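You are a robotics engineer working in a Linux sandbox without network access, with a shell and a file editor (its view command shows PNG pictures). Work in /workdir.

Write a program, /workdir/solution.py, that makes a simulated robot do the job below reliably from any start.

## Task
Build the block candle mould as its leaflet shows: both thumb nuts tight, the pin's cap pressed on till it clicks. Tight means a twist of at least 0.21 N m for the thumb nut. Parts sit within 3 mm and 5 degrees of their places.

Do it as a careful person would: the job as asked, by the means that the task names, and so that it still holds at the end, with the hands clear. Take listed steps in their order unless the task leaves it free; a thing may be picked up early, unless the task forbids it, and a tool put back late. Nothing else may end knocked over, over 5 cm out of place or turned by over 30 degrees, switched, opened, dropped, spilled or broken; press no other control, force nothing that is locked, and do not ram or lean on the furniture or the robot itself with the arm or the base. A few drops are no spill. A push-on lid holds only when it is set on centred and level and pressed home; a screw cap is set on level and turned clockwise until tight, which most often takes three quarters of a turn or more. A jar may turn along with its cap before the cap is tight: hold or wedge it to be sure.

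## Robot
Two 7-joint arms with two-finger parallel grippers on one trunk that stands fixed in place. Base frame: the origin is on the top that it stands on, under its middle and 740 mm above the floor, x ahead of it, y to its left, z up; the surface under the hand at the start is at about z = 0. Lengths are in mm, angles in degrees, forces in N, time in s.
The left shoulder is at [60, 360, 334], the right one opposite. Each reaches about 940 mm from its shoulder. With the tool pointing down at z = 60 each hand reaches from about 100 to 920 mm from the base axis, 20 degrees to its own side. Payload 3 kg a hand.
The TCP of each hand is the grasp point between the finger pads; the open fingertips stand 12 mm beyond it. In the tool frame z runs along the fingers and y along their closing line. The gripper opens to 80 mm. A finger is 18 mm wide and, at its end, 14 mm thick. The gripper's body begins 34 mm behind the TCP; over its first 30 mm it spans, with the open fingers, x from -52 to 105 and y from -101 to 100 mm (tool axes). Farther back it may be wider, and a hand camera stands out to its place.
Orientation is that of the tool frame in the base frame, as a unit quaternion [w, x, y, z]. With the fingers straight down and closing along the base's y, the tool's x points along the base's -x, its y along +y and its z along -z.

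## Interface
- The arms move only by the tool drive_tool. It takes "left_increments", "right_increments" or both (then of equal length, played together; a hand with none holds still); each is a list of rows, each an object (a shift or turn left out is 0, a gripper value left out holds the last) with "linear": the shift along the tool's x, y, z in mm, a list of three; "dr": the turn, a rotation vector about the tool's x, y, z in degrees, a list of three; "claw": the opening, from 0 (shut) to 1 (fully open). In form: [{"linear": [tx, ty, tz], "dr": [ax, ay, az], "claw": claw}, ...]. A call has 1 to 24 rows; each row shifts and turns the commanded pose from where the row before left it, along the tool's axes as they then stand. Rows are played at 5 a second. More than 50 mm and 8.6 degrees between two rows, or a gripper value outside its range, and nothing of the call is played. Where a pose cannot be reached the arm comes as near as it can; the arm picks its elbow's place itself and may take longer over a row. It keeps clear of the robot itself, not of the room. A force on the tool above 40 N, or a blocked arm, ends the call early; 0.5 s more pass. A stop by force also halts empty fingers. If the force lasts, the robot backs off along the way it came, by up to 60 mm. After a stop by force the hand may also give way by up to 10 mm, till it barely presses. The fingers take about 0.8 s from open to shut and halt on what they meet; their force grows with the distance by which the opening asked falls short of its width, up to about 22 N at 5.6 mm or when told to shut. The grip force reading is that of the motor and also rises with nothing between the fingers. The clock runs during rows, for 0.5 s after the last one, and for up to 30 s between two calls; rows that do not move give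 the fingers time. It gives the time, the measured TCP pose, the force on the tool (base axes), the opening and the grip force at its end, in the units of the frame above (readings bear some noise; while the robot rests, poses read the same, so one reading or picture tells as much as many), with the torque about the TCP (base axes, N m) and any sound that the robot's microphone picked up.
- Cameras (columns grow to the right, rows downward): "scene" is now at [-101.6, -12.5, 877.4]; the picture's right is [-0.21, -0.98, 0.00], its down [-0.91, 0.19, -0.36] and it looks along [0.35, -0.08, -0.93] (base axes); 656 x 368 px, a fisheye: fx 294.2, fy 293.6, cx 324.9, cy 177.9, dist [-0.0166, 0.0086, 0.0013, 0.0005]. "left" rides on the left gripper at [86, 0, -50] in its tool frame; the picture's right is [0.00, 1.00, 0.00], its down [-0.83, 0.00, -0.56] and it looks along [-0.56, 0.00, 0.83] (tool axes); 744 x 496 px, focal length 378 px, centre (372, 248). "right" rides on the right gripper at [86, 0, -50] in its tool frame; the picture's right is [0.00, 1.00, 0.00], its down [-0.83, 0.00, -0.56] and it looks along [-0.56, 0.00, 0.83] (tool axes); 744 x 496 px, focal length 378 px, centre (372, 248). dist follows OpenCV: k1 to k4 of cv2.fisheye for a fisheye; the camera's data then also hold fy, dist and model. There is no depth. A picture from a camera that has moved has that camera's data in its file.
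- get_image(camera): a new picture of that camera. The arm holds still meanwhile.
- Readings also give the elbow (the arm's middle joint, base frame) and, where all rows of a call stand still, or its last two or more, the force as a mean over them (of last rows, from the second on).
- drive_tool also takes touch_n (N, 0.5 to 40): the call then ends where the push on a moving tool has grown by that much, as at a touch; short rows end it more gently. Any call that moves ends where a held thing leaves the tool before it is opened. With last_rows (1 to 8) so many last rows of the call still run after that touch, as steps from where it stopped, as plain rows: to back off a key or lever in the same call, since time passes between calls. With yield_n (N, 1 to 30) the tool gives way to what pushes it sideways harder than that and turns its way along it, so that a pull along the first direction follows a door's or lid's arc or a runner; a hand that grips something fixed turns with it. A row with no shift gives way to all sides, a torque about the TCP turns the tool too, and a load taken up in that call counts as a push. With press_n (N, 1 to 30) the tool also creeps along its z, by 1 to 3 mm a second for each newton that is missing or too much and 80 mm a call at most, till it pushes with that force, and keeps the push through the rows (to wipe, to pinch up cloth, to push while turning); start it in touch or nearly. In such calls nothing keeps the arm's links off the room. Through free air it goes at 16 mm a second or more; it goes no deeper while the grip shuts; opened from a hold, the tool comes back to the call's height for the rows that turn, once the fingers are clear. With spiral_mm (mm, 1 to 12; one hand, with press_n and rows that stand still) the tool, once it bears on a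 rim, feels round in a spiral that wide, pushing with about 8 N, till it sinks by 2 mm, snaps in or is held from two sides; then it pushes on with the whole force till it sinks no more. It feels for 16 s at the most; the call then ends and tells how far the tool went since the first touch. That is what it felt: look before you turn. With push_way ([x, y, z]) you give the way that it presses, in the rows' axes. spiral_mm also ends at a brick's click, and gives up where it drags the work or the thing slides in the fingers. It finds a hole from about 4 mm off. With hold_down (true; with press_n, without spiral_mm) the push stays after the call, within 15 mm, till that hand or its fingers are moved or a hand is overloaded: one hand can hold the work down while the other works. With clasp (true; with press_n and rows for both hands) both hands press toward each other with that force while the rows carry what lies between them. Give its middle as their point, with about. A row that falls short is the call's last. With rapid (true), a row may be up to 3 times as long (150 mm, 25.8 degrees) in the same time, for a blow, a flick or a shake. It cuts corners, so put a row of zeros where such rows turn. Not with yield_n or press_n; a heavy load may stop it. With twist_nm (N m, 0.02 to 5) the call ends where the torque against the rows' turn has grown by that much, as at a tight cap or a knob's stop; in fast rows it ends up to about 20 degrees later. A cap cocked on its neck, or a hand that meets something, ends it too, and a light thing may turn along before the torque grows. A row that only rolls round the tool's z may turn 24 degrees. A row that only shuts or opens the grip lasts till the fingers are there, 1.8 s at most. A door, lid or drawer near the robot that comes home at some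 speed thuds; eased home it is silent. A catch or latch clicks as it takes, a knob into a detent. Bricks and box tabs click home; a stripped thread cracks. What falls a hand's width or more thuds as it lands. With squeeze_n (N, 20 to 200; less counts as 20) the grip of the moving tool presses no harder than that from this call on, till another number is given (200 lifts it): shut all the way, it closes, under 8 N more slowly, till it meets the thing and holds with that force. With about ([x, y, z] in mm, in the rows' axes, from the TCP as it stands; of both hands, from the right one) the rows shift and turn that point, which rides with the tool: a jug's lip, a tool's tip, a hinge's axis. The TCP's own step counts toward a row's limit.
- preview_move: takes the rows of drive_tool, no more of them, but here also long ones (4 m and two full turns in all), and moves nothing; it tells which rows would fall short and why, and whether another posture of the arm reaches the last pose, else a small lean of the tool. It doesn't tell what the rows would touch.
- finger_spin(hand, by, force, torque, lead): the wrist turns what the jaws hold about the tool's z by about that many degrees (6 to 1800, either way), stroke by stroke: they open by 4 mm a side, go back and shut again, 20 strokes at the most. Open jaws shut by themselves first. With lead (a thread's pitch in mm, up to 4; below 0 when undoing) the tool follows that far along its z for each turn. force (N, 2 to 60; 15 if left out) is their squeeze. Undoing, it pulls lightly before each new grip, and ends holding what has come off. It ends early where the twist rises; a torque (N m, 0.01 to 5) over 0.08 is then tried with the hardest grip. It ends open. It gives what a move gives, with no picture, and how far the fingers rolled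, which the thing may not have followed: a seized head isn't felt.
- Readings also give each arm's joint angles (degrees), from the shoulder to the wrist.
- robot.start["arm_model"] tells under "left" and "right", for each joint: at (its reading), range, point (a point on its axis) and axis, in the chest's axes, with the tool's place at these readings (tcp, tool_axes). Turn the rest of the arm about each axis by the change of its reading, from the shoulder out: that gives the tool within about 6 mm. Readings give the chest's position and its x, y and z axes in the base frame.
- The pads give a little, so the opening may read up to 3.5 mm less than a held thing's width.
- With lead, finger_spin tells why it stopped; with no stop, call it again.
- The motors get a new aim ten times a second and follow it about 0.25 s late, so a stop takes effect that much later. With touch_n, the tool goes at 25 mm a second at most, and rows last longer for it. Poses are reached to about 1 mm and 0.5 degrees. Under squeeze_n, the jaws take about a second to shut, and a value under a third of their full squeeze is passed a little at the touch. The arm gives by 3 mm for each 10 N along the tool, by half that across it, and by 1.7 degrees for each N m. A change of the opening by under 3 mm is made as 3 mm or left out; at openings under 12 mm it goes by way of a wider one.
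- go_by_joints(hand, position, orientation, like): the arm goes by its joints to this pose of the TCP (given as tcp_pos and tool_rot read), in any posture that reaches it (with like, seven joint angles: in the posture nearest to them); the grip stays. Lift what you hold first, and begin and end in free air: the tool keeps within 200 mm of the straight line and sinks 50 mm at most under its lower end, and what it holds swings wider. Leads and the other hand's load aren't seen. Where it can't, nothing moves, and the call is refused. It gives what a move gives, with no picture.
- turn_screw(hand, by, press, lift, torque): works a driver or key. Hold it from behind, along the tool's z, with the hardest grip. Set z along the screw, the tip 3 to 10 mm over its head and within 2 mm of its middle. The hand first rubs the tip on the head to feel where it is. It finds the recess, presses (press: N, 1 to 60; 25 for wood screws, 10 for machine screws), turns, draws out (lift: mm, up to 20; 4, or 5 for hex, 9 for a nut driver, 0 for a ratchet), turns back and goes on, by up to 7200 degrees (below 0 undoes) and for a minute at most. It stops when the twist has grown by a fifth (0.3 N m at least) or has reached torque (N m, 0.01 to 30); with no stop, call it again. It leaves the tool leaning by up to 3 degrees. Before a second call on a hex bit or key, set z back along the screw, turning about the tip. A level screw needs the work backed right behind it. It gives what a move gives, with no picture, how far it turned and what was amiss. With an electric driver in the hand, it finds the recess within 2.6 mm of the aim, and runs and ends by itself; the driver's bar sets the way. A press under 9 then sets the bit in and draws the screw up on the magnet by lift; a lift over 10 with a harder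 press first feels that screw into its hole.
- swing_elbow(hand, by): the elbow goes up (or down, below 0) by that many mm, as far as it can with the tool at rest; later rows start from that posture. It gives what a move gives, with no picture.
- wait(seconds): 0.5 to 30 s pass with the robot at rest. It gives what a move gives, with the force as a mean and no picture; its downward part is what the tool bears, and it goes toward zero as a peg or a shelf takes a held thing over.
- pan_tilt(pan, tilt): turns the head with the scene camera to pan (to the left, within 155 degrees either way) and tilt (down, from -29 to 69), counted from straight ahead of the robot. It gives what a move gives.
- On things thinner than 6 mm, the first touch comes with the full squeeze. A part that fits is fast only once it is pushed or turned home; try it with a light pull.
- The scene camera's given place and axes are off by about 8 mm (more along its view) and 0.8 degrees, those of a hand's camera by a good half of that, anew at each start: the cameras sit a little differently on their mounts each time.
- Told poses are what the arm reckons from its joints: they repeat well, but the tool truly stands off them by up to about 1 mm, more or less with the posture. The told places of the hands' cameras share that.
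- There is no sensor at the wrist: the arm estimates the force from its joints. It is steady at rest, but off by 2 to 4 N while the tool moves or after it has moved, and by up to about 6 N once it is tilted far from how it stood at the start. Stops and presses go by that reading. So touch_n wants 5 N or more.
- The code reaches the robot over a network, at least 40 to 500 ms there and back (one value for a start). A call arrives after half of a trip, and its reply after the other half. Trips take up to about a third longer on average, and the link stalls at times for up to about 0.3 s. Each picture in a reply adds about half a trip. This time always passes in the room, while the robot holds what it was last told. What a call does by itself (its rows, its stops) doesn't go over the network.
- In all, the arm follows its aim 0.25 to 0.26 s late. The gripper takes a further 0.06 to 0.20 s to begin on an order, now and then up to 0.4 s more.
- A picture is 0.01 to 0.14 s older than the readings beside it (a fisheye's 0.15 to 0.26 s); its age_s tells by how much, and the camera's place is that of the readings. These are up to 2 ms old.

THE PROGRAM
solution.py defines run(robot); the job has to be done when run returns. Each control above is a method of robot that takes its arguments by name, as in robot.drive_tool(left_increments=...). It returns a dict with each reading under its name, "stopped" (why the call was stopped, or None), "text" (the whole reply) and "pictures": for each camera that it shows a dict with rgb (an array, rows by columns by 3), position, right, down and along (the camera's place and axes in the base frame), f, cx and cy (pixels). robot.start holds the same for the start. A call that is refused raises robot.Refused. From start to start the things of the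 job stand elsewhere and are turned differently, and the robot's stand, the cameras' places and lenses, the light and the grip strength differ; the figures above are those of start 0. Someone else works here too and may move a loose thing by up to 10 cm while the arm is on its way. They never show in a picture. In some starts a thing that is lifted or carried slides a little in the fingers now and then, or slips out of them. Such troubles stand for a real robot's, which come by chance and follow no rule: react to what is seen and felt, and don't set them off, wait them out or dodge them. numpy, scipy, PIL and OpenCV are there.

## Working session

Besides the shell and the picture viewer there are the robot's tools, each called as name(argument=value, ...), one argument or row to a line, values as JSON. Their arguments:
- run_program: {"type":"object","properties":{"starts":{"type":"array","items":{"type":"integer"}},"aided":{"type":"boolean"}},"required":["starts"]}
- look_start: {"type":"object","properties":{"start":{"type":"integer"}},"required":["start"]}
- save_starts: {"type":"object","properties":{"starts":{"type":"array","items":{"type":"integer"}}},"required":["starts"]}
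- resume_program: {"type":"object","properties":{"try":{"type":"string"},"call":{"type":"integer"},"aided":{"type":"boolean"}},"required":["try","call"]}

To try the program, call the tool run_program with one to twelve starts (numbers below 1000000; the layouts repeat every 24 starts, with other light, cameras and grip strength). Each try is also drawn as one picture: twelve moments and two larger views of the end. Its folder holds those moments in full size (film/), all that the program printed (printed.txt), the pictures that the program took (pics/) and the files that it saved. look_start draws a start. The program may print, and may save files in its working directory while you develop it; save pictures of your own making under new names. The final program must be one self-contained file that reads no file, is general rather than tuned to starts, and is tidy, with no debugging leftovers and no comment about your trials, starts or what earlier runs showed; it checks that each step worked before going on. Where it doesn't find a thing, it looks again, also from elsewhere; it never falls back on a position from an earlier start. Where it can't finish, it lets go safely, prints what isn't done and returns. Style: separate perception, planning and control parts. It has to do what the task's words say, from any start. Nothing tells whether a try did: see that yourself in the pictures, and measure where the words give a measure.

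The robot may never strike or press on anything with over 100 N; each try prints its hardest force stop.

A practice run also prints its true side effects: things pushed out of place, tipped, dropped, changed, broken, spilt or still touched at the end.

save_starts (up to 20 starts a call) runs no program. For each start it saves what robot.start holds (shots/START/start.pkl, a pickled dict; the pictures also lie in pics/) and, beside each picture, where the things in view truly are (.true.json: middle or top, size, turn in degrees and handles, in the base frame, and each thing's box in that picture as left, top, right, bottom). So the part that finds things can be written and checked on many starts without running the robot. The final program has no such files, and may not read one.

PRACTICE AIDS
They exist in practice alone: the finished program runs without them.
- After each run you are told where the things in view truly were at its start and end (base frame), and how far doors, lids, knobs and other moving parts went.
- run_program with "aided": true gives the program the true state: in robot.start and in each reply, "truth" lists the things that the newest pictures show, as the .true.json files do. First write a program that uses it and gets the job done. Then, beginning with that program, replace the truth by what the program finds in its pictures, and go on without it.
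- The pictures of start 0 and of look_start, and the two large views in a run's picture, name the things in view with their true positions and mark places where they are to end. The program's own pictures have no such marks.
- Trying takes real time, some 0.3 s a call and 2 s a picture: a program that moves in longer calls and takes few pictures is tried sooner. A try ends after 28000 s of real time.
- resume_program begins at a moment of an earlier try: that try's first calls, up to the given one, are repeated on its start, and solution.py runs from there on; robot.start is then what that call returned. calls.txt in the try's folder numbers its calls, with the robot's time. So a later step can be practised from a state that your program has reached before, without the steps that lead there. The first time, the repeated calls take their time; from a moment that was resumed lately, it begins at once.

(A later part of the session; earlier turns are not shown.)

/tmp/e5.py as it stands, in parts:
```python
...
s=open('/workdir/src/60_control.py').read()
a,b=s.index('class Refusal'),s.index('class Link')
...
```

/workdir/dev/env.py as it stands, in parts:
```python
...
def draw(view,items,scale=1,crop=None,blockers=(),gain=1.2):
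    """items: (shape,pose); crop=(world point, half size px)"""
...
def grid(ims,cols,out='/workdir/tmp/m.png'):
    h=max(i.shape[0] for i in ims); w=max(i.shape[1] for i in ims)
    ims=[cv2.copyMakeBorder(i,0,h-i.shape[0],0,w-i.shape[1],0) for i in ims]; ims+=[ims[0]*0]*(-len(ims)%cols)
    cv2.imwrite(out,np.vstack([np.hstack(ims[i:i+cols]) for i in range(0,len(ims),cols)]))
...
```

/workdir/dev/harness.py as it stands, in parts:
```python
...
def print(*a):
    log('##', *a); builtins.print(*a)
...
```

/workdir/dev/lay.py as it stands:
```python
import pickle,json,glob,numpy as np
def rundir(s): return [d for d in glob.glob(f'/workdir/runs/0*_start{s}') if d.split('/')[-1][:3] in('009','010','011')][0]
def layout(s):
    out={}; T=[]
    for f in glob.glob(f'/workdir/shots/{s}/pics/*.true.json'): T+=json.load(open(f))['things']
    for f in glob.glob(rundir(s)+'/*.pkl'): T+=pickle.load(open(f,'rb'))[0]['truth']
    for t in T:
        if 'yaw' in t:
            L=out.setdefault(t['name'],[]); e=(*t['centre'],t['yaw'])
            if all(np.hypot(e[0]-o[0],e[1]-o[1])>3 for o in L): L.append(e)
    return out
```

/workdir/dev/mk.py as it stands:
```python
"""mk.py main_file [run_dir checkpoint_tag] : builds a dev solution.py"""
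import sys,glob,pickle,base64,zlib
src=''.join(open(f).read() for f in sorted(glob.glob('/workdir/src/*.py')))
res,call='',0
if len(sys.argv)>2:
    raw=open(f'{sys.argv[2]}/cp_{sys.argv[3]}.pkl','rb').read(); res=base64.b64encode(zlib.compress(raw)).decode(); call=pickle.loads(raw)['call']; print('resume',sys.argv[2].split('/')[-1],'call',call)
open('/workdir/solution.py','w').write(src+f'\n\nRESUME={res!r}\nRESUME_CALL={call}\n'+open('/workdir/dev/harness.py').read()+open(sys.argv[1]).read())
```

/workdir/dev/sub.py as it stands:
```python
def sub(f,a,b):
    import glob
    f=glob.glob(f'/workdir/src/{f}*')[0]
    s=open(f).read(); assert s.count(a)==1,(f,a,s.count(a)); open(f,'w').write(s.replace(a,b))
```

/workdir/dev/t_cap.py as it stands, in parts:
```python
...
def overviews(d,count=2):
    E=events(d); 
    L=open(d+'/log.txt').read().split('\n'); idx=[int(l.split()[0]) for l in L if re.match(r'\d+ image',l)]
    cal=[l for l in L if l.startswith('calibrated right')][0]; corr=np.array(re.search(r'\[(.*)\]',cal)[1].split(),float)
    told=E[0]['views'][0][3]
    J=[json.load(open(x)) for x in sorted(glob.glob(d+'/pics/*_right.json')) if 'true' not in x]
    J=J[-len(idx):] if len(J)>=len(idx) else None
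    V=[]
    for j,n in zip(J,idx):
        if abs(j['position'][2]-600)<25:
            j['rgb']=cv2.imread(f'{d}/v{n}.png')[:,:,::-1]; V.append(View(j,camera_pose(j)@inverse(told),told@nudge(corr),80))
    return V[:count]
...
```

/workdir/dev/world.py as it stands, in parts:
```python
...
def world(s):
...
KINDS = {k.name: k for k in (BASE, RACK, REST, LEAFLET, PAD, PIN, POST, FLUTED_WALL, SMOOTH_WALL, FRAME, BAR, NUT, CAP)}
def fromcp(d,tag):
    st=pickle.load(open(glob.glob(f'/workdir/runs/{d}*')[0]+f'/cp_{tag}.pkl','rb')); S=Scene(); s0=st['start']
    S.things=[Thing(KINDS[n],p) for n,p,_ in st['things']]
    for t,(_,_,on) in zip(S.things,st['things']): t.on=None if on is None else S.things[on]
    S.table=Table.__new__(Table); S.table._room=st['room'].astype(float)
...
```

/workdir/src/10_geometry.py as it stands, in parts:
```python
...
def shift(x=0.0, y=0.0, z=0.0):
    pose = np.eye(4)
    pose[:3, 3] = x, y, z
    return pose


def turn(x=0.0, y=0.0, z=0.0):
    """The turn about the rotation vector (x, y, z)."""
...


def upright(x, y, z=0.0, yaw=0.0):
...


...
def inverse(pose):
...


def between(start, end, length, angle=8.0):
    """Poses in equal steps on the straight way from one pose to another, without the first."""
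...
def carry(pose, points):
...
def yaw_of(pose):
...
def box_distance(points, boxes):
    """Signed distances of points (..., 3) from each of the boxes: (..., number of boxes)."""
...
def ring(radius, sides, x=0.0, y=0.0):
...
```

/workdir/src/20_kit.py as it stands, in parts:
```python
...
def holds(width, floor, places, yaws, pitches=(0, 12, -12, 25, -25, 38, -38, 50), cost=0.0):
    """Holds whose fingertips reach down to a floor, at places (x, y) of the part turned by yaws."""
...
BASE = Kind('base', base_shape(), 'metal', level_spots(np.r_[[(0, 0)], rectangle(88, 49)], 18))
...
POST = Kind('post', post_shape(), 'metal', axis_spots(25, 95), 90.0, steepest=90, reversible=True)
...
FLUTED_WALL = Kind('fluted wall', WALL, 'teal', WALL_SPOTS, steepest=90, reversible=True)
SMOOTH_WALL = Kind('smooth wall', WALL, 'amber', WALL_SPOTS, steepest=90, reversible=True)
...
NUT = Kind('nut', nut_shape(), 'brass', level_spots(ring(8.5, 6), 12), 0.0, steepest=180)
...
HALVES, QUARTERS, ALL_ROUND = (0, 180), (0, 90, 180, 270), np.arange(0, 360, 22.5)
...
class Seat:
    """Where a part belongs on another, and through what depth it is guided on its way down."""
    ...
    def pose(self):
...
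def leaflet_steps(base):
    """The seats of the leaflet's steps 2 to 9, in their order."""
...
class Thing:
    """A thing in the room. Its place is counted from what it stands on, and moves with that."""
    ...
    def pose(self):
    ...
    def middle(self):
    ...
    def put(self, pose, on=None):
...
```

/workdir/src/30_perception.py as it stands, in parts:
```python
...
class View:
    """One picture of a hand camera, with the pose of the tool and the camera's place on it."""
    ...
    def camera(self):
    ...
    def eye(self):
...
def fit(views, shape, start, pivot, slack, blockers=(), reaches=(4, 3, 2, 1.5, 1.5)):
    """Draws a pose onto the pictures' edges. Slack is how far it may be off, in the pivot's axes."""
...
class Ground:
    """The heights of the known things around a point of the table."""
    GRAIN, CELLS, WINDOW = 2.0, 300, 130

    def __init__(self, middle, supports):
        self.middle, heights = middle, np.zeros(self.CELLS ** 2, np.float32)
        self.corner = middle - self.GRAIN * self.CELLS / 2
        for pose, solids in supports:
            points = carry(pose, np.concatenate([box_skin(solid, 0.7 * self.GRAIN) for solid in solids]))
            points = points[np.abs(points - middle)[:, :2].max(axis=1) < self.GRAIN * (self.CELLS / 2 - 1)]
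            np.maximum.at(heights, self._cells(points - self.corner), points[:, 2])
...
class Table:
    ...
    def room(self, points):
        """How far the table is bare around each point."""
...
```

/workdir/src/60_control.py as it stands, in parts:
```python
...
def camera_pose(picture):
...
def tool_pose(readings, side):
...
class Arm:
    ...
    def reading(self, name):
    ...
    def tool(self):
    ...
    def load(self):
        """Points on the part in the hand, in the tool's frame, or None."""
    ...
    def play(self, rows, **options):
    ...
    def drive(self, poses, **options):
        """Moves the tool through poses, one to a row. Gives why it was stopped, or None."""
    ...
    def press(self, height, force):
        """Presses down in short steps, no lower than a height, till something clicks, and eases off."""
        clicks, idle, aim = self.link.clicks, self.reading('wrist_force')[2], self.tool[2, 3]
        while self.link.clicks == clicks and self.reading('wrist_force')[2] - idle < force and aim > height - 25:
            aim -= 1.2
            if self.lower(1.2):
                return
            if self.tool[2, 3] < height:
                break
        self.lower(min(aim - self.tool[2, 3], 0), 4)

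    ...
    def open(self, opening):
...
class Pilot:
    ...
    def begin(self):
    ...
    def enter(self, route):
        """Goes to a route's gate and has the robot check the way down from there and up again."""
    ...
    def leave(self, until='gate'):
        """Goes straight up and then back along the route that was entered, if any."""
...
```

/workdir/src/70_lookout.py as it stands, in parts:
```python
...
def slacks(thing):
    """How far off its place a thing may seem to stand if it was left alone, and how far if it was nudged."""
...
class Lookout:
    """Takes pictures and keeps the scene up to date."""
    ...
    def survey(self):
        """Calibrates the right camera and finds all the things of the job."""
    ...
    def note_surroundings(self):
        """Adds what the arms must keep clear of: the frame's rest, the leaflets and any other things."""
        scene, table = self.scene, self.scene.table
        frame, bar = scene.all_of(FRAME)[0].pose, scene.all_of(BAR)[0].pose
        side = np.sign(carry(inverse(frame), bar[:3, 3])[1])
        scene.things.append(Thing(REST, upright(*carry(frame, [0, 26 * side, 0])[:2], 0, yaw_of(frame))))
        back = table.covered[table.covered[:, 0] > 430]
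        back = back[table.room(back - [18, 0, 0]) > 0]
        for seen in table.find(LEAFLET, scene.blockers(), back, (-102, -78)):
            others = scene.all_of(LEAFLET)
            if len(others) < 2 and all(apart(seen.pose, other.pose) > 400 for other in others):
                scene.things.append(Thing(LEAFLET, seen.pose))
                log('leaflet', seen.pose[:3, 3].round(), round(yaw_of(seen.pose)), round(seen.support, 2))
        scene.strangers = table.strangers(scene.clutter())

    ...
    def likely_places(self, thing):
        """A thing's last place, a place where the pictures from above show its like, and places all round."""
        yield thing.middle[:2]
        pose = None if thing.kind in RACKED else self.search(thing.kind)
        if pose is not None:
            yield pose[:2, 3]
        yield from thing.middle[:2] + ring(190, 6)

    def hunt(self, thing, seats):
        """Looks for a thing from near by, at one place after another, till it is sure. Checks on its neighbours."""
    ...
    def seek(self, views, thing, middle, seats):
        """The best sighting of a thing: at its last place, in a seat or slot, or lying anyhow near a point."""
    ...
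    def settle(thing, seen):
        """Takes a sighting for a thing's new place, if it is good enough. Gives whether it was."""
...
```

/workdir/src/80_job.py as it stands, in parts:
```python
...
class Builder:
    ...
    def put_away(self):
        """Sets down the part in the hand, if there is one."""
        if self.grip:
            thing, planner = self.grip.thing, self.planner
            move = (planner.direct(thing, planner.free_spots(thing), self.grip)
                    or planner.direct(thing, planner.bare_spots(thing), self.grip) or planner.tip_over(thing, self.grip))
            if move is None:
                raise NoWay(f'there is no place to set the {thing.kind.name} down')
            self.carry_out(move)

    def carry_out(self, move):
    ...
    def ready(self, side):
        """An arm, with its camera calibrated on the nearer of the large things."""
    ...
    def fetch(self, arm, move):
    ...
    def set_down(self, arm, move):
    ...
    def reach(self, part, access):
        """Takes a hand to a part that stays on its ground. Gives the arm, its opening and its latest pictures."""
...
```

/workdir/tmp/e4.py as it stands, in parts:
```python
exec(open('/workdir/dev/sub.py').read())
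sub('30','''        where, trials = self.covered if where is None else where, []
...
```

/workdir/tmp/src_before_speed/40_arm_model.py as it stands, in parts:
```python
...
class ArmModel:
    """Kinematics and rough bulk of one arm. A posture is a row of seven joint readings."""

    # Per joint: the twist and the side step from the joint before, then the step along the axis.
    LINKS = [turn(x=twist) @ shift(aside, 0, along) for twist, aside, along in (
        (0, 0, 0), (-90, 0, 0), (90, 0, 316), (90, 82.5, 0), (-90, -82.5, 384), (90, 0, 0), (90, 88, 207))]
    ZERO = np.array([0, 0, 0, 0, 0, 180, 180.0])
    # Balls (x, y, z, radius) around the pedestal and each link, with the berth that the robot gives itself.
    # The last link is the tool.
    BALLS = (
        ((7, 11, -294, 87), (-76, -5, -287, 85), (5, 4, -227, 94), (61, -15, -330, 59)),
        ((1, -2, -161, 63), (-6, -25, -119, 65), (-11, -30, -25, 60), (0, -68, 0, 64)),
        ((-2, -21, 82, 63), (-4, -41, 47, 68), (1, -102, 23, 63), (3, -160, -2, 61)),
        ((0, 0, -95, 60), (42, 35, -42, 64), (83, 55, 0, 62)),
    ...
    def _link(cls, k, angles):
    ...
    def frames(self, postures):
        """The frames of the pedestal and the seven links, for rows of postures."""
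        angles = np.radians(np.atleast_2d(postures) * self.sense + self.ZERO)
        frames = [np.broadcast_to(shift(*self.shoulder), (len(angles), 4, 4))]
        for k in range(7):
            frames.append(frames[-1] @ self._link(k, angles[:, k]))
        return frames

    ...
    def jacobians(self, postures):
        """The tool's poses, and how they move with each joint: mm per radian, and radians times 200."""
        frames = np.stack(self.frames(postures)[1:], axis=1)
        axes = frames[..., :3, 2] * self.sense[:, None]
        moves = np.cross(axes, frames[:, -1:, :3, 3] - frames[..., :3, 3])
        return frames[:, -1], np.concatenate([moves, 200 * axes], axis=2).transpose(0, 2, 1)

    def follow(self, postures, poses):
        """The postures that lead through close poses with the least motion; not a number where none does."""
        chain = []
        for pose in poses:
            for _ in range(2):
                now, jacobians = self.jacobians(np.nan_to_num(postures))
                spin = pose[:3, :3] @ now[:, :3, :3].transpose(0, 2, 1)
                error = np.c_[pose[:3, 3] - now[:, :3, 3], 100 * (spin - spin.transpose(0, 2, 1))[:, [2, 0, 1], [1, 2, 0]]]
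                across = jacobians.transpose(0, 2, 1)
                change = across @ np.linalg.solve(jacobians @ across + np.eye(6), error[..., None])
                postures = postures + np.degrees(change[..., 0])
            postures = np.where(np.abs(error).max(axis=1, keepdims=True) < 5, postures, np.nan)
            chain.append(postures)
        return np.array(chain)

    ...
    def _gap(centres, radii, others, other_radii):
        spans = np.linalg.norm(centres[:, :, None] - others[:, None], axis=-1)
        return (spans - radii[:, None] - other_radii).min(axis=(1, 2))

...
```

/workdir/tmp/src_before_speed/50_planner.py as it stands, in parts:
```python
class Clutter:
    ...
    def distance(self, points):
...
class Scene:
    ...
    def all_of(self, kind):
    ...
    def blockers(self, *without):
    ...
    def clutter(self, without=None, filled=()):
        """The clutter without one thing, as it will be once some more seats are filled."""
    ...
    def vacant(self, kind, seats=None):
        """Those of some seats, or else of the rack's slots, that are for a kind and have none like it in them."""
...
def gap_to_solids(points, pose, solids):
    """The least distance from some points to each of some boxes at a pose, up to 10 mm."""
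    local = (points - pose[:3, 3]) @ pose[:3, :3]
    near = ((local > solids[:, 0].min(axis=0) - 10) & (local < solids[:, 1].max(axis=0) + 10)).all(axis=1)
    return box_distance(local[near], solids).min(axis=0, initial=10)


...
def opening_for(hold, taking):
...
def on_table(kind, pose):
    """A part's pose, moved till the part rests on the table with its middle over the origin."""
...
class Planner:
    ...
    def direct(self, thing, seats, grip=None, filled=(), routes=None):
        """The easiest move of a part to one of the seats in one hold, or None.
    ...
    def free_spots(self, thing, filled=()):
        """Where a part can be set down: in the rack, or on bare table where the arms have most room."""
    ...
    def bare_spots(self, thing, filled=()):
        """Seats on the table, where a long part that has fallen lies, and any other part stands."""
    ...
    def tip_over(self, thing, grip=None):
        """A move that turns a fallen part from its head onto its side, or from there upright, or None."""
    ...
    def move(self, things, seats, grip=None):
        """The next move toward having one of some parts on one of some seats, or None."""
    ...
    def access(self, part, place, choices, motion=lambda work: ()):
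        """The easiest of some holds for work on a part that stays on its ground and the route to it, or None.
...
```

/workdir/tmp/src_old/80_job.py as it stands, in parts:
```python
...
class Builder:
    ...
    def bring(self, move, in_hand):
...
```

```bash
cd /workdir; export OMP_NUM_THREADS=1; cat dev/t_plan.py | head -30; (timeout 550 python3 dev/t_find.py o1 0 2 4 6 8 10 13 15 17 19 20 22 > tmp/a.txt 2>&1 & timeout 550 python3 dev/t_plan.py 19 11 16 17 > tmp/b.txt 2>&1; wait); cut -c1-170 tmp/a.txt; cut -c1-330 tmp/b.txt
```

```text
exec(open('/workdir/dev/world.py').read())
import os; LIM=float(os.environ.get("LIM",999))
def show(m): return f'{m.bring.side[0]}{-pitch_of(m.hold) or ""}'+(f'd{m.drop}' if m.drop else '')+f'({m.cost:.0f})'
def acc(P,*a):
    try: r=P.access(*a); return f'{r[1].side[0]}{-pitch_of(r[0])}({r[1].cost:.0f})'
    except Trouble: return 'NONE'
for s in map(int,sys.argv[1:]):
    S,P=world(s); base=S.all_of(BASE)[0]; row=f'{s:2d}'; t=time.time(); steps=leaflet_steps(base)
    step=next((x for x in [p-base.pose[:3,3] for p in P.elbow_room(base)] if np.linalg.norm(x)<LIM and acc(P,base,base.pose,BASE.holds,lambda w:between(w,shift(*x)@w,10))!="NONE"),None)
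    if step is not None: row+=f' slide {step.round()} '+acc(P,base,base.pose,BASE.holds,lambda w:between(w,shift(*step)@w,10)); base.put(shift(*step)@base.pose)
    for kind in (NUT,CAP):
        seats=[x for x in steps if x.kind is kind]; filled=steps[:steps.index(seats[0])]
        for th in S.all_of(kind):
            if not P.direct(th,seats,None,filled):
                m=P.relay(th,seats,None,filled); row+=f' early {kind.name}:'+(show(m) if m else 'NONE')
                if m: th.put(m.seat.pose@m.twin)
    for seat in steps:
        ths=[x for x in S.all_of(seat.kind) if x.on is not base]; row+=f' {seat.kind.name[:2]}:'
        for k in range(3):
            m=P.move(ths[:1] if seat.kind is POST else ths,[seat])
            if not m: row+='NONE'; th=ths[0]; break
            row+=show(m); th=m.thing
            if m.seat is seat: break
            th.put(m.seat.pose@m.twin,m.seat.on); row+='>'
        th.place,th.on=seat.place,base
        if seat.kind is NUT:
            row+="+"+acc(P,th,shift(z=-THREAD)@seat.pose,NUT.holds,lambda w:stroke_poses(seat.pose,w)[1:])
        if seat.kind is CAP: row+='+'+acc(P,th,seat.pose,CAP_PUSHES)
    print(row,round(time.time()-t),flush=True)
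 0 leaf 78/37  base 89/56  rack 87/52  fram 89/32  bar 98/14  pad 65/8  nut 89,87/10  cap 100/29  [0.4 2.1 0.7 0.6 0.3 0.6 0.2 0.3]
 2 leaf 76/23  base 89/35  rack 81/44  fram 89/34  bar 100/49  pad 85/4  nut 99,85/2  cap 100/16  [0.3 2.  0.7 0.5 0.2 0.4 0.1 0.2]
 4 leaf 77/74  base 96/63  rack 84/37  fram 91/29  bar 97/44  pad 100/22  nut 94,94/20  cap 100/23  [0.4 4.2 1.3 0.9 0.4 0.9 0.3 0.3]
 6 leaf 82/34  base 73/70  rack 80/51  fram 81/37  bar 92/59  pad 64/13  nut 89,99/2  cap 100/11  [0.2 2.5 0.5 0.4 0.2 0.4 0.1 0.2]
 8 leaf 0/76! base 88/55  rack 75/50  fram 84/36  bar 90/57  pad 66/9  nut 79,94/8  cap 73/33  [0.2 1.5 0.5 0.5 0.2 0.4 0.2 0.2]
10 leaf 53,0/62! base 95/57  rack 87/45  fram 84/23  bar 74/37  pad 91/24  nut 93,95/19  cap 100/30  [0.3 4.1 1.1 0.8 0.4 0.8 0.2 0.4]
13 leaf 67/0  base 42/61! rack 0/45! fram 87/25  bar 88/57  pad 54/10  nut 86,96/8  cap 61/18  [0.2 1.8 0.3 0.9 0.2 0.4 0.1 0.2]
15 leaf 89,0/50! base 92/61  rack 85/56  fram 89/26  bar 99/35  pad 86/21  nut 94,99/9  cap 100/45  [0.3 4.4 2.3 1.2 0.3 0.8 0.2 0.3]
17 leaf 89/62  base 86/57  rack 80/15  fram 86/37  bar 99/28  pad 76/8  nut 87,92/5  cap 76/27  [0.3 2.9 0.8 0.8 0.3 0.5 0.1 0.2]
19 leaf 72/57  base 85/57  rack 85/46  fram 89/36  bar 99/43  pad 75/11  nut 89,97/8  cap 100/37  [0.2 2.  1.2 1.2 0.3 0.9 0.2 0.3]
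20 leaf 67,0/42! base 89/60  rack 74/54  fram 89/34  bar 98/59  pad 91/32  nut 90,97/31  cap 100/29  [0.5 3.7 1.8 1.3 0.3 0.7 0.2 0.3]
22 leaf 64/0  base 95/56  rack 0/0! fram 92/55  bar 97/67  pad 66/9  nut 97,87/11  cap 100/26  [0.2 1.3 0.1 0.5 0.3 0.4 0.1 0.2]
19 pa:r30(5) pi:r(0) po:r(1) po:r(1) po:r(1) po:r(1) fl:rd17(1) fl:rd17(1) sm:rd17(1) sm:rd17(1) fr:r(1) ba:r(3) nu:r25(3)+r0(1) nu:l(4)+r0(0) ca:l(2)+r0(0) 144
11 pa:r30(4) pi:r(1) po:r(1) po:l(2) po:r(1) po:r(1) fl:rd17(2) fl:rd17(1) sm:r12d17(2) sm:rd17(1) fr:r(1) ba:r(2) nu:l(3)+r0(0) nu:l-12(5)+l0(0) ca:r(1)+r0(1) 80
16 pa:r30(4) pi:r(2) po:r(2) po:l(2) po:r(1) po:r(1) fl:rd17(3) fl:rd17(1) sm:r12d17(3) sm:rd17(1) fr:r(1) ba:r(2) nu:r(0)+r0(1) nu:l(4)+l0(0) ca:r(2)+r0(1) 125
17 pa:r30(3) pi:r(1) po:r(1) po:r(3) po:r(1) po:r(1) fl:rd17(2) fl:rd17(1) sm:rd17(2) sm:rd17(1) fr:r(1) ba:r(2) nu:l(3)+r0(0) nu:r-25(3)+l0(0) ca:l(3)+r0(1) 162
```

```bash
cd /workdir; export OMP_NUM_THREADS=1; cat dev/t_surv2.py | cut -c1-220; cat dev/env.py | cut -c1-200 | head -12
```

```text
exec(open('/workdir/dev/t_cap.py').read())
LL=pickle.load(open('/workdir/dev/layouts.pkl','rb'))
for d in sys.argv[1:]:
    s=int(d.split('start')[1])%24
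    try: V=overviews(d)
    except Exception as e: print(d,'skip',repr(e)[:50]); continue
    T=Table(V); S=Scene(); t0=time.time()
    for n,k in {'mould base':BASE,'top frame':FRAME,'centring bar':BAR}.items():
        for e in LL[s][n]: S.things.append(Thing(k,upright(*e[:2],0,e[3])@k.rest))
    known=Clutter(S.things)
    row=f'{d[-11:]} L{s:2d} '
    for k,n in ((NUT,'thumb nut'),(CAP,'pin cap')):
        F=T.find(k,S.blockers())
        tr=np.array(LL[s][n])[:,:2]
        f=lambda x:f'{x.support:.2f}/a{T._apartness(k,x.pose)[0]:.2f}/p{paint_merit(V,k,x.pose)[0]:.2f}/d{known.distance(x.pose[:3,3]+10*UP):.0f}'
        good=[x for x in F if np.linalg.norm(tr-x.pose[:2,3],axis=1).min()<8]; bad=[x for x in F if np.linalg.norm(tr-x.pose[:2,3],axis=1).min()>20]
        row+=f'| {k.name} '+' '.join(map(f,good[:len(tr)]))+' X '+(f(bad[0])+str(bad[0].pose[:2,3].round().astype(int)) if bad else '')
    print(row,round(time.time()-t0),flush=True)
import glob,pickle,time,json,sys
for f in sorted(glob.glob('/workdir/src/*.py')): exec(compile(open(f).read(),f,'exec'))
exec(open('/workdir/dev/lay.py').read())
np.set_printoptions(linewidth=200,suppress=True,precision=2)
def cam_of(p):
    T=np.eye(4); T[:3,:3]=Rotation.from_matrix(np.c_[p['right'],p['down'],p['along']]).as_matrix(); T[:3,3]=p['position']; return T
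NOM=shift(86,0,-50); NOM[:3,:3]=np.array([[0,1,0],[-.829,0,-.559],[-.559,0,.829]]).T
def mkview(r,corr=np.zeros(6),opening=80):
    p=list(r['pictures'].values())[0]; return View(p,cam_of(p)@inverse(NOM),NOM@nudge(corr),opening)
def draw(view,items,scale=1,crop=None,blockers=(),gain=1.2):
    """items: (shape,pose); crop=(world point, half size px)"""
    if crop is None: M=np.array([[scale,0,(scale-1)/2],[0,scale,(scale-1)/2]],float); size=(int(744*scale),int(496*scale))
```

```bash
cd /workdir; export OMP_NUM_THREADS=1; (timeout 500 python3 dev/t_surv2.py runs/040_start{1,3,4,5,6,7,8} > tmp/a.txt 2>&1 & timeout 500 python3 dev/t_surv2.py runs/040_start{10,15,20,22,23} runs/041_start{11,19} > tmp/b.txt 2>&1; wait); cat tmp/a.txt tmp/b.txt | sed -E 's#/a[0-9.]+/p[0-9.]+/d[0-9]+##g' | cut -c1-150
cat > tmp/p.py <<'E'
import cProfile,pstats,sys
sys.argv=['x','17']
pr=cProfile.Profile(); pr.enable()
exec(open('/workdir/dev/t_plan.py').read())
pr.disable(); pstats.Stats(pr).sort_stats('cumtime').print_stats('src',16)
E
python3 tmp/p.py | grep -E "src|seconds" | cut -c1-110
```

```text
runs/040_start1 skip TypeError("'NoneType' object is not iterable")
runs/040_start3 skip TypeError("'NoneType' object is not iterable")
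runs/040_start4 skip TypeError("'NoneType' object is not iterable")
runs/040_start5 skip TypeError("'NoneType' object is not iterable")
/040_start6 L 6 | nut 0.97 0.91 X 0.14[324 337]| cap 1.00 X 0.38[398 238] 2
runs/040_start7 skip TypeError("'NoneType' object is not iterable")
runs/040_start8 skip TypeError("'NoneType' object is not iterable")
runs/040_start10 skip TypeError("'NoneType' object is not iterable")
runs/040_start15 skip TypeError("'NoneType' object is not iterable")
runs/040_start20 skip TypeError("'NoneType' object is not iterable")
runs/040_start22 skip TypeError("'NoneType' object is not iterable")
runs/040_start23 skip TypeError("'NoneType' object is not iterable")
041_start11 L11 | nut 0.97 0.94 X 0.18[310 285]| cap 1.00 X 0.68[ 434 -280] 2
041_start19 L19 | nut 0.88 0.84 X 0.18[335 331]| cap 0.85 X 0.36[397 235] 2
         37925602 function calls (37908521 primitive calls) in 170.544 seconds
   List reduced from 2664 to 144 due to restriction <'src'>
       21    0.050    0.002  158.650    7.555 /workdir/src/50_planner.py:285(direct)
     1239    0.471    0.000  158.404    0.128 /workdir/src/50_planner.py:240(route)
     3489    0.072    0.000  149.111    0.043 /workdir/src/50_planner.py:294(route)
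     3691    0.164    0.000   90.807    0.025 /workdir/src/50_planner.py:201(trace)
       15    0.002    0.000   82.892    5.526 /workdir/src/50_planner.py:382(move)
     5587    0.873    0.000   63.682    0.011 /workdir/src/50_planner.py:180(strain)
     5469    0.744    0.000   56.452    0.010 /workdir/src/50_planner.py:171(gaps)
     4494    6.088    0.001   45.159    0.010 /workdir/src/40_arm_model.py:97(follow)
    16407   16.504    0.001   41.562    0.003 /workdir/src/40_arm_model.py:116(_gap)
   106104   15.236    0.000   33.500    0.000 /workdir/src/50_planner.py:94(gap_to_solids)
    97951    3.059    0.000   30.614    0.000 /workdir/src/40_arm_model.py:90(jacobians)
     5469    0.530    0.000   25.063    0.005 /workdir/src/40_arm_model.py:121(own_gap)
    45421    0.291    0.000   24.153    0.001 /workdir/src/50_planner.py:257(load_gap)
    48263    0.094    0.000   23.634    0.000 /workdir/src/50_planner.py:266(<genexpr>)
    17494    5.113    0.000   21.498    0.001 /workdir/src/50_planner.py:101(hand_is_clear)
   103422    5.060    0.000   17.991    0.000 /workdir/src/40_arm_model.py:50(frames)
```

```bash
cd /workdir; export OMP_NUM_THREADS=1; python3 - <<'E'
exec(open('dev/sub.py').read())
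sub('40','''        spans = np.linalg.norm(centres[:, :, None] - others[:, None], axis=-1)
        return (spans - radii[:, None] - other_radii).min(axis=(1, 2))''','''        squares = (centres ** 2).sum(axis=2)[:, :, None] + (others ** 2).sum(axis=2)[:, None]
        spans = np.sqrt(np.abs(squares - 2 * centres @ others.transpose(0, 2, 1)))
        return (spans - (radii[:, None] + other_radii)).reshape(len(spans), -1).min(axis=1)''')
sub('40','''    LINKS = [turn(x=twist) @ shift(aside, 0, along) for twist, aside, along in (
        (0, 0, 0), (-90, 0, 0), (90, 0, 316), (90, 82.5, 0), (-90, -82.5, 384), (90, 0, 0), (90, 88, 207))]''','''    LINKS = np.array([turn(x=twist) @ shift(aside, 0, along) for twist, aside, along in (
        (0, 0, 0), (-90, 0, 0), (90, 0, 316), (90, 82.5, 0), (-90, -82.5, 384), (90, 0, 0), (90, 88, 207))])''')
sub('40','''        angles = np.radians(np.atleast_2d(postures) * self.sense + self.ZERO)
        frames = [np.broadcast_to(shift(*self.shoulder), (len(angles), 4, 4))]
        for k in range(7):
            frames.append(frames[-1] @ self._link(k, angles[:, k]))
        return frames''','''        links = self._link(slice(7), np.radians(np.atleast_2d(postures) * self.sense + self.ZERO))
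        frames = np.empty((8, len(links), 4, 4))
        frames[0] = shift(*self.shoulder)
        for k in range(7):
            frames[k + 1] = frames[k] @ links[:, k]
        return frames''')
sub('40','''        frames = np.stack(self.frames(postures)[1:], axis=1)
        axes = frames[..., :3, 2] * self.sense[:, None]
        moves = np.cross(axes, frames[:, -1:, :3, 3] - frames[..., :3, 3])
        return frames[:, -1], np.concatenate([moves, 200 * axes], axis=2).transpose(0, 2, 1)''','''        frames = self.frames(postures)[1:]
        axes, levers = frames[..., :3, 2].T * self.sense, (frames[-1, :, :3, 3] - frames[..., :3, 3]).T
        moves = axes[[1, 2, 0]] * levers[[2, 0, 1]] - axes[[2, 0, 1]] * levers[[1, 2, 0]]
        return frames[-1], np.concatenate([moves, 200 * axes]).transpose(1, 0, 2)''')
sub('40','''                error = np.c_[pose[:3, 3] - now[:, :3, 3], 100 * (spin - spin.transpose(0, 2, 1))[:, [2, 0, 1], [1, 2, 0]]]
''','''                spin = (spin - spin.transpose(0, 2, 1))[:, [2, 0, 1], [1, 2, 0]]
                error = np.hstack([pose[:3, 3] - now[:, :3, 3], 100 * spin])
''')
sub('40',"self.jacobians(np.nan_to_num(postures))","self.jacobians(np.where(np.isnan(postures), 0, postures))")
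sub('50','''    local = (points - pose[:3, 3]) @ pose[:3, :3]
    near = ((local > solids[:, 0].min(axis=0) - 10) & (local < solids[:, 1].max(axis=0) + 10)).all(axis=1)
    return box_distance(local[near], solids).min(axis=0, initial=10)''','''    local = pose[:3, :3].T @ points.T - (pose[:3, 3] @ pose[:3, :3])[:, None]
    low, high = solids[:, 0].min(axis=0) - 10, solids[:, 1].max(axis=0) + 10
    near = ((local > low[:, None]) & (local < high[:, None])).all(axis=0)
    return box_distance(local.T[near], solids).min(axis=0, initial=10) if near.any() else np.full(len(solids), 10.0)''')
sub('80','''            move = (planner.direct(thing, planner.free_spots(thing), self.grip)
                    or planner.direct(thing, planner.bare_spots(thing), self.grip) or planner.tip_over(thing, self.grip))''','''            move = (planner.direct(thing, planner.free_spots(thing), self.grip)
                    or planner.direct(thing, planner.bare_spots(thing), self.grip)
                    or planner.tip_over(thing, self.grip))''')
E
python3 tmp/p.py | grep -E "src|seconds|^17" | cut -c1-210
```

```text
17 pa:r30(3) pi:r(1) po:r(1) po:r(3) po:r(1) po:r(1) fl:rd17(2) fl:rd17(1) sm:rd17(2) sm:rd17(1) fr:r(1) ba:r(2) nu:l(3)+r0(0) nu:r-25(3)+l0(0) ca:l(3)+r0(1) 74
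         21102421 function calls (21085340 primitive calls) in 75.544 seconds
   List reduced from 2666 to 144 due to restriction <'src'>
       21    0.036    0.002   70.236    3.345 /workdir/src/50_planner.py:286(direct)
     1239    0.308    0.000   67.036    0.054 /workdir/src/50_planner.py:241(route)
     3489    0.047    0.000   62.994    0.018 /workdir/src/50_planner.py:295(route)
       15    0.001    0.000   40.303    2.687 /workdir/src/50_planner.py:383(move)
     3691    0.109    0.000   36.643    0.010 /workdir/src/50_planner.py:202(trace)
     5587    0.569    0.000   27.005    0.005 /workdir/src/50_planner.py:181(strain)
     5469    0.469    0.000   22.277    0.004 /workdir/src/50_planner.py:172(gaps)
     4494    4.203    0.001   17.701    0.004 /workdir/src/40_arm_model.py:98(follow)
    17494    3.791    0.000   14.405    0.001 /workdir/src/50_planner.py:102(hand_is_clear)
    16407   10.421    0.001   11.747    0.001 /workdir/src/40_arm_model.py:118(_gap)
   106104    4.623    0.000   10.596    0.000 /workdir/src/50_planner.py:94(gap_to_solids)
    97951    3.150    0.000    9.840    0.000 /workdir/src/40_arm_model.py:91(jacobians)
     1093    0.024    0.000    7.857    0.007 /workdir/src/50_planner.py:195(stances)
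   103422    3.625    0.000    7.326    0.000 /workdir/src/40_arm_model.py:50(frames)
    11659    0.092    0.000    7.148    0.001 /workdir/src/50_planner.py:323(ends)
     5469    0.109    0.000    6.876    0.001 /workdir/src/40_arm_model.py:131(gap_to_arm)
```

```bash
cd /workdir; ls runs/041_start0/pics | tail -4; ls runs/041_start0/ | grep "^v" | sort -V | tail -6; ls runs/041_start0/ | grep cp_; cat runs/041_start0/pics/$(ls runs/041_start0/pics | grep json | tail -1) | tr -d '\n ' | cut -c1-400; echo; grep -c " image " runs/041_start0/log.txt; ls runs/041_start0/pics | grep -c png; grep -E "track" runs/041_start0/log.txt | tail -1; grep -E "track" runs/041_start13/log.txt | tail -1;  tail -3 runs/041_start2/log.txt | cut -c1-150
```

```text
460_right.json
460_right.png
463_right.json
463_right.png
v405.png
v408.png
v411.png
v414.png
v417.png
v420.png
cp_0.pkl
cp_1.pkl
cp_2.pkl
cp_3.pkl
cp_4.pkl
cp_5.pkl
cp_6.pkl
cp_survey.pkl
{"position":[210.3,-111.7,359.4],"right":[-0.8575,0.5145,0.0045],"down":[0.4628,0.7673,0.4438],"along":[0.2249,0.3826,-0.8961],"f":377.6,"cx":372.0,"cy":248.0,"age_s":0.079}

109
112
   track 244 fluted wall [411, 414, 417, 420] d [ 0.15 -1.1   0.76 -0.99 -0.63  0.17] z 8.9 sup 0.4 301
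   track 129 post [244, 247, 250, 253] d [-1.88 -0.09  2.55  9.77  4.96 18.15] z 9.0 sup 0.43 774
  SEEK fluted wall [ 229.2  -53.2    9.4  -68.3   83.9 -100. ] 0.9 None [0.89, 0.9, 0.9, 0.9]
## The fluted wall is 154 mm from its last place and tilted by 90 degrees.
   track 261 post [381, 384, 387, 390] d [-0.25 -0.02 -0.1  -0.04 -0.1  -0.03] z 7.1 sup 0.9 651
```

```bash
cd /workdir; export OMP_NUM_THREADS=1; cat > dev/t_replay.py <<'E'
# t_replay.py run:kind:first_view ... : seeks a dropped part again in 4 recorded pictures (from the end), plans its move
exec(open('/workdir/dev/world.py').read()); import re,os
def log(*a): print(*a)
def replay(run,kind,back=0):
    d=glob.glob(f'/workdir/runs/{run}')[0]; cp=max(glob.glob(d+'/cp_*.pkl'),key=lambda f:pickle.load(open(f,'rb'))['call']); st=pickle.load(open(cp,'rb'))
    S,P=fromcp(run,os.path.basename(cp)[3:-4]); S.strangers=st['strangers'].astype(float)
    told=inverse(tool_pose(st['start'],'right'))@camera_pose(st['start']['pictures']['right']); views=[]
    files=sorted(glob.glob(d+'/pics/*_right.json'),key=lambda f:int(os.path.basename(f).split('_')[0]))
    for f in files[len(files)-4-back:len(files)-back]:
        j=json.load(open(f)); j['rgb']=cv2.imread(f[:-4]+'png')[:,:,::-1]; views.append(View(j,camera_pose(j)@inverse(told),st['arms']['right'][0],30))
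    seats=leaflet_steps(S.all_of(BASE)[0])
    for seat,(k,fast) in zip(seats,st['seats']): seat.part=None if k is None else S.things[k]
    v=views[0]; mid=v.eye-v.camera[:3,2]*v.eye[2]/v.camera[2,2]; L=Lookout(S,P,None)
    spare=[t for t in S.all_of(kind) if all(t is not s.part for s in seats)]
    th=min(spare,key=lambda t:fit(views,kind.shape,t.pose,t.pose,slacks(t)[0],S.blockers(t)).support)
    th.put(upright(*mid)); th.astray=True
    return S,P,L,views,th,mid,seats
if sys.argv[0].endswith('t_replay.py'):
  ims=[]
  for a in sys.argv[1:]:
    run,name,back=a.split(':'); kind=KINDS[name]; S,P,L,views,th,mid,seats=replay(run,kind,int(back)); t=time.time()
    seen=L.seek(views,th,mid,seats); ok=L.settle(th,seen); t1=time.time()
    ims+=[draw(w,[(kind.shape,seen.pose)],1.6,(Thing(kind,seen.pose).middle,120)) for w in views]; grid(ims,4)
    if ok:
        m=P.move([th],[next(s for s in seats if s.kind is kind and not s.part)])
        print(run,round(t1-t),'s; plan',m and (m.bring.side,round(m.cost,1),m.seat.on and m.seat.on.kind.name),round(time.time()-t1),'s',flush=True)
E
timeout 570 python3 dev/t_replay.py "041_start0:fluted wall:0" "041_start13:post:0" "041_start4:post:0" "041_start2:fluted wall:0" 2>&1 | cut -c1-200
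```

```text
  SEEK fluted wall [183.3 -64.9  27.7 -52.3 -44.9 -52. ] 0.52 None [0.36, 0.37, 0.4, 0.52]
The fluted wall is 161 mm from its last place and tilted by 66 degrees.
041_start0 16 s; plan None 81 s
  SEEK post [267.7  20.9   8.6  71.  -67.1 -67.7] 0.68 None [0.34, 0.45, 0.64, 0.68]
The post is 113 mm from its last place and tilted by 90 degrees.
041_start13 14 s; plan None 31 s
  SEEK post [179.6 -94.1   8.1  54.8  27.2  84.6] 0.35 None [0.28, 0.32, 0.34, 0.35]
  SEEK fluted wall [ 228.7  -53.5    9.2  -68.2   84.  -100. ] 0.74 None [0.73, 0.73, 0.74, 0.74]
The fluted wall is 153 mm from its last place and tilted by 90 degrees.
041_start2 14 s; plan None 85 s
```

View /workdir/tmp/m.png

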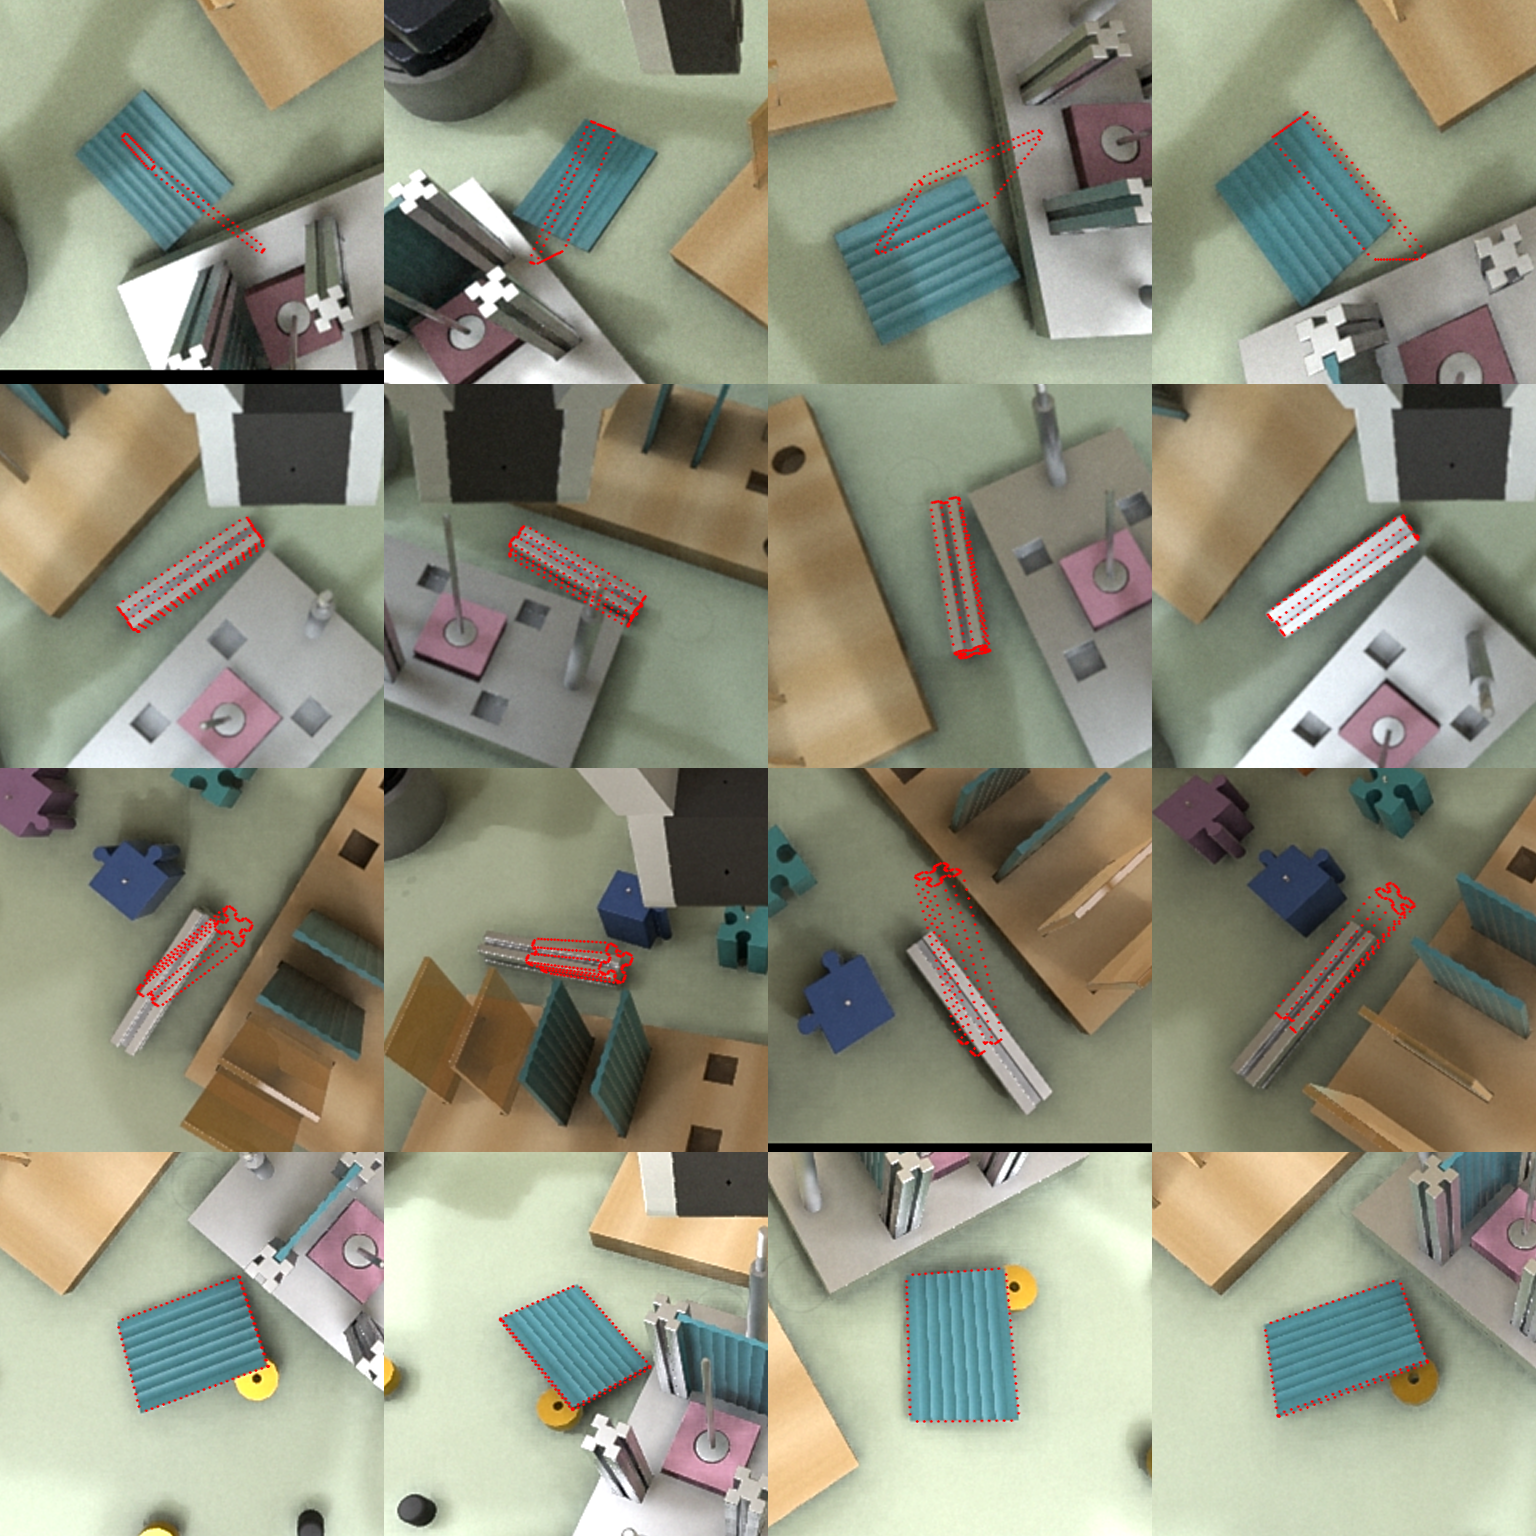

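```bash
cd /workdir; python3 - <<'E'
exec(open('dev/sub.py').read())
sub('30','GRAIN, CELLS, WINDOW = 2.0, 300, 130','GRAIN, CELLS, WINDOW = 2.0, 300, 175')
sub('70','ring(190, 6)','ring(250, 6)')
E
cat > dev/m_drag.py <<'E'
def topple(b, kind):
    thing = b.scene.all_of(kind)[0]; P = b.planner
    spots = P.bare_spots(thing)
    seats = [Seat(kind, upright(*s.pose[:3, 3], yaw_of(s.pose)) @ on_table(kind, turn(x=a)), 0) for s in spots[:12] for a in (30, -30)]
    move = P.direct(thing, seats); arm = b.ready(move.bring.side); b.fetch(arm, move); b.pilot.enter(move.bring); b.set_down(arm, move)
    arm.open(opening_for(move.hold, False)); arm.grip = None; thing.put(move.seat.pose); thing.astray = True; b.scene.things.append(thing)
    b.pilot.leave(); b.lookout.hunt(thing, b.seats); return thing
def drag(b, thing, force, mode='top'):
    P = b.planner; top = carry(thing.pose, thing.kind.shape.corners)[:, 2].max(); mid = thing.middle.copy()
    for ang in range(0, 360, 45):
        step = 40 * np.array([np.cos(np.radians(ang)), np.sin(np.radians(ang)), 0])
        if b.scene.clutter(thing).distance(carry(thing.pose, thing.kind.shape.skin) + step).min() > 25 and b.scene.table.room(mid + step) > 30: break
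    acc = P.access(thing, shift(mid[0], mid[1], top), holds(0, 3, [(0, 0)], ALL_ROUND, [0]), lambda at: between(at, shift(*step) @ at, 10))
    if acc is None: return log('NO ACCESS', thing.kind.name)
    arm, _, _ = b.reach(thing, acc)
    arm.play([{}] * 3, press_n=force); log('RESULT pressed', arm.tool[:3, 3], top, arm.reading('wrist_force'))
    for k in range(2):
        arm.drive(between(arm.tool, shift(*step / 2) @ arm.tool, 2.5), press_n=force); log('RESULT force', arm.reading('wrist_force'), arm.tool[:3, 3])
    b.pilot.leave(); thing.astray = True; b.lookout.hunt(thing, b.seats)
    log('RESULT', thing.kind.name, force, 'asked', step.round(), 'went', (thing.middle - mid).round(1))
def dev_main(b, st):
    b.pilot.begin(); b.lookout.survey(); b.seats = leaflet_steps(*b.scene.all_of(BASE))
    L = int(b.scene.all_of(BASE)[0].pose[0, 3] > 375) + 2 * int(b.scene.all_of(BASE)[0].pose[1, 3] < -250)
    for kind in [(SMOOTH_WALL,), (FLUTED_WALL,), (POST,), (POST,)][L]:
        thing = topple(b, kind)
        for force in (5, 10): drag(b, thing, force)
        for k in range(3):
            if thing.on: break
            move = b.planner.move([thing], b.scene.vacant(kind)); b.carry_out(move)
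    drag(b, max(b.scene.all_of(NUT), key=lambda t: t.pose[0, 3]), 6)
E
python3 dev/mk.py dev/m_drag.py
```

```text
(no output)
```

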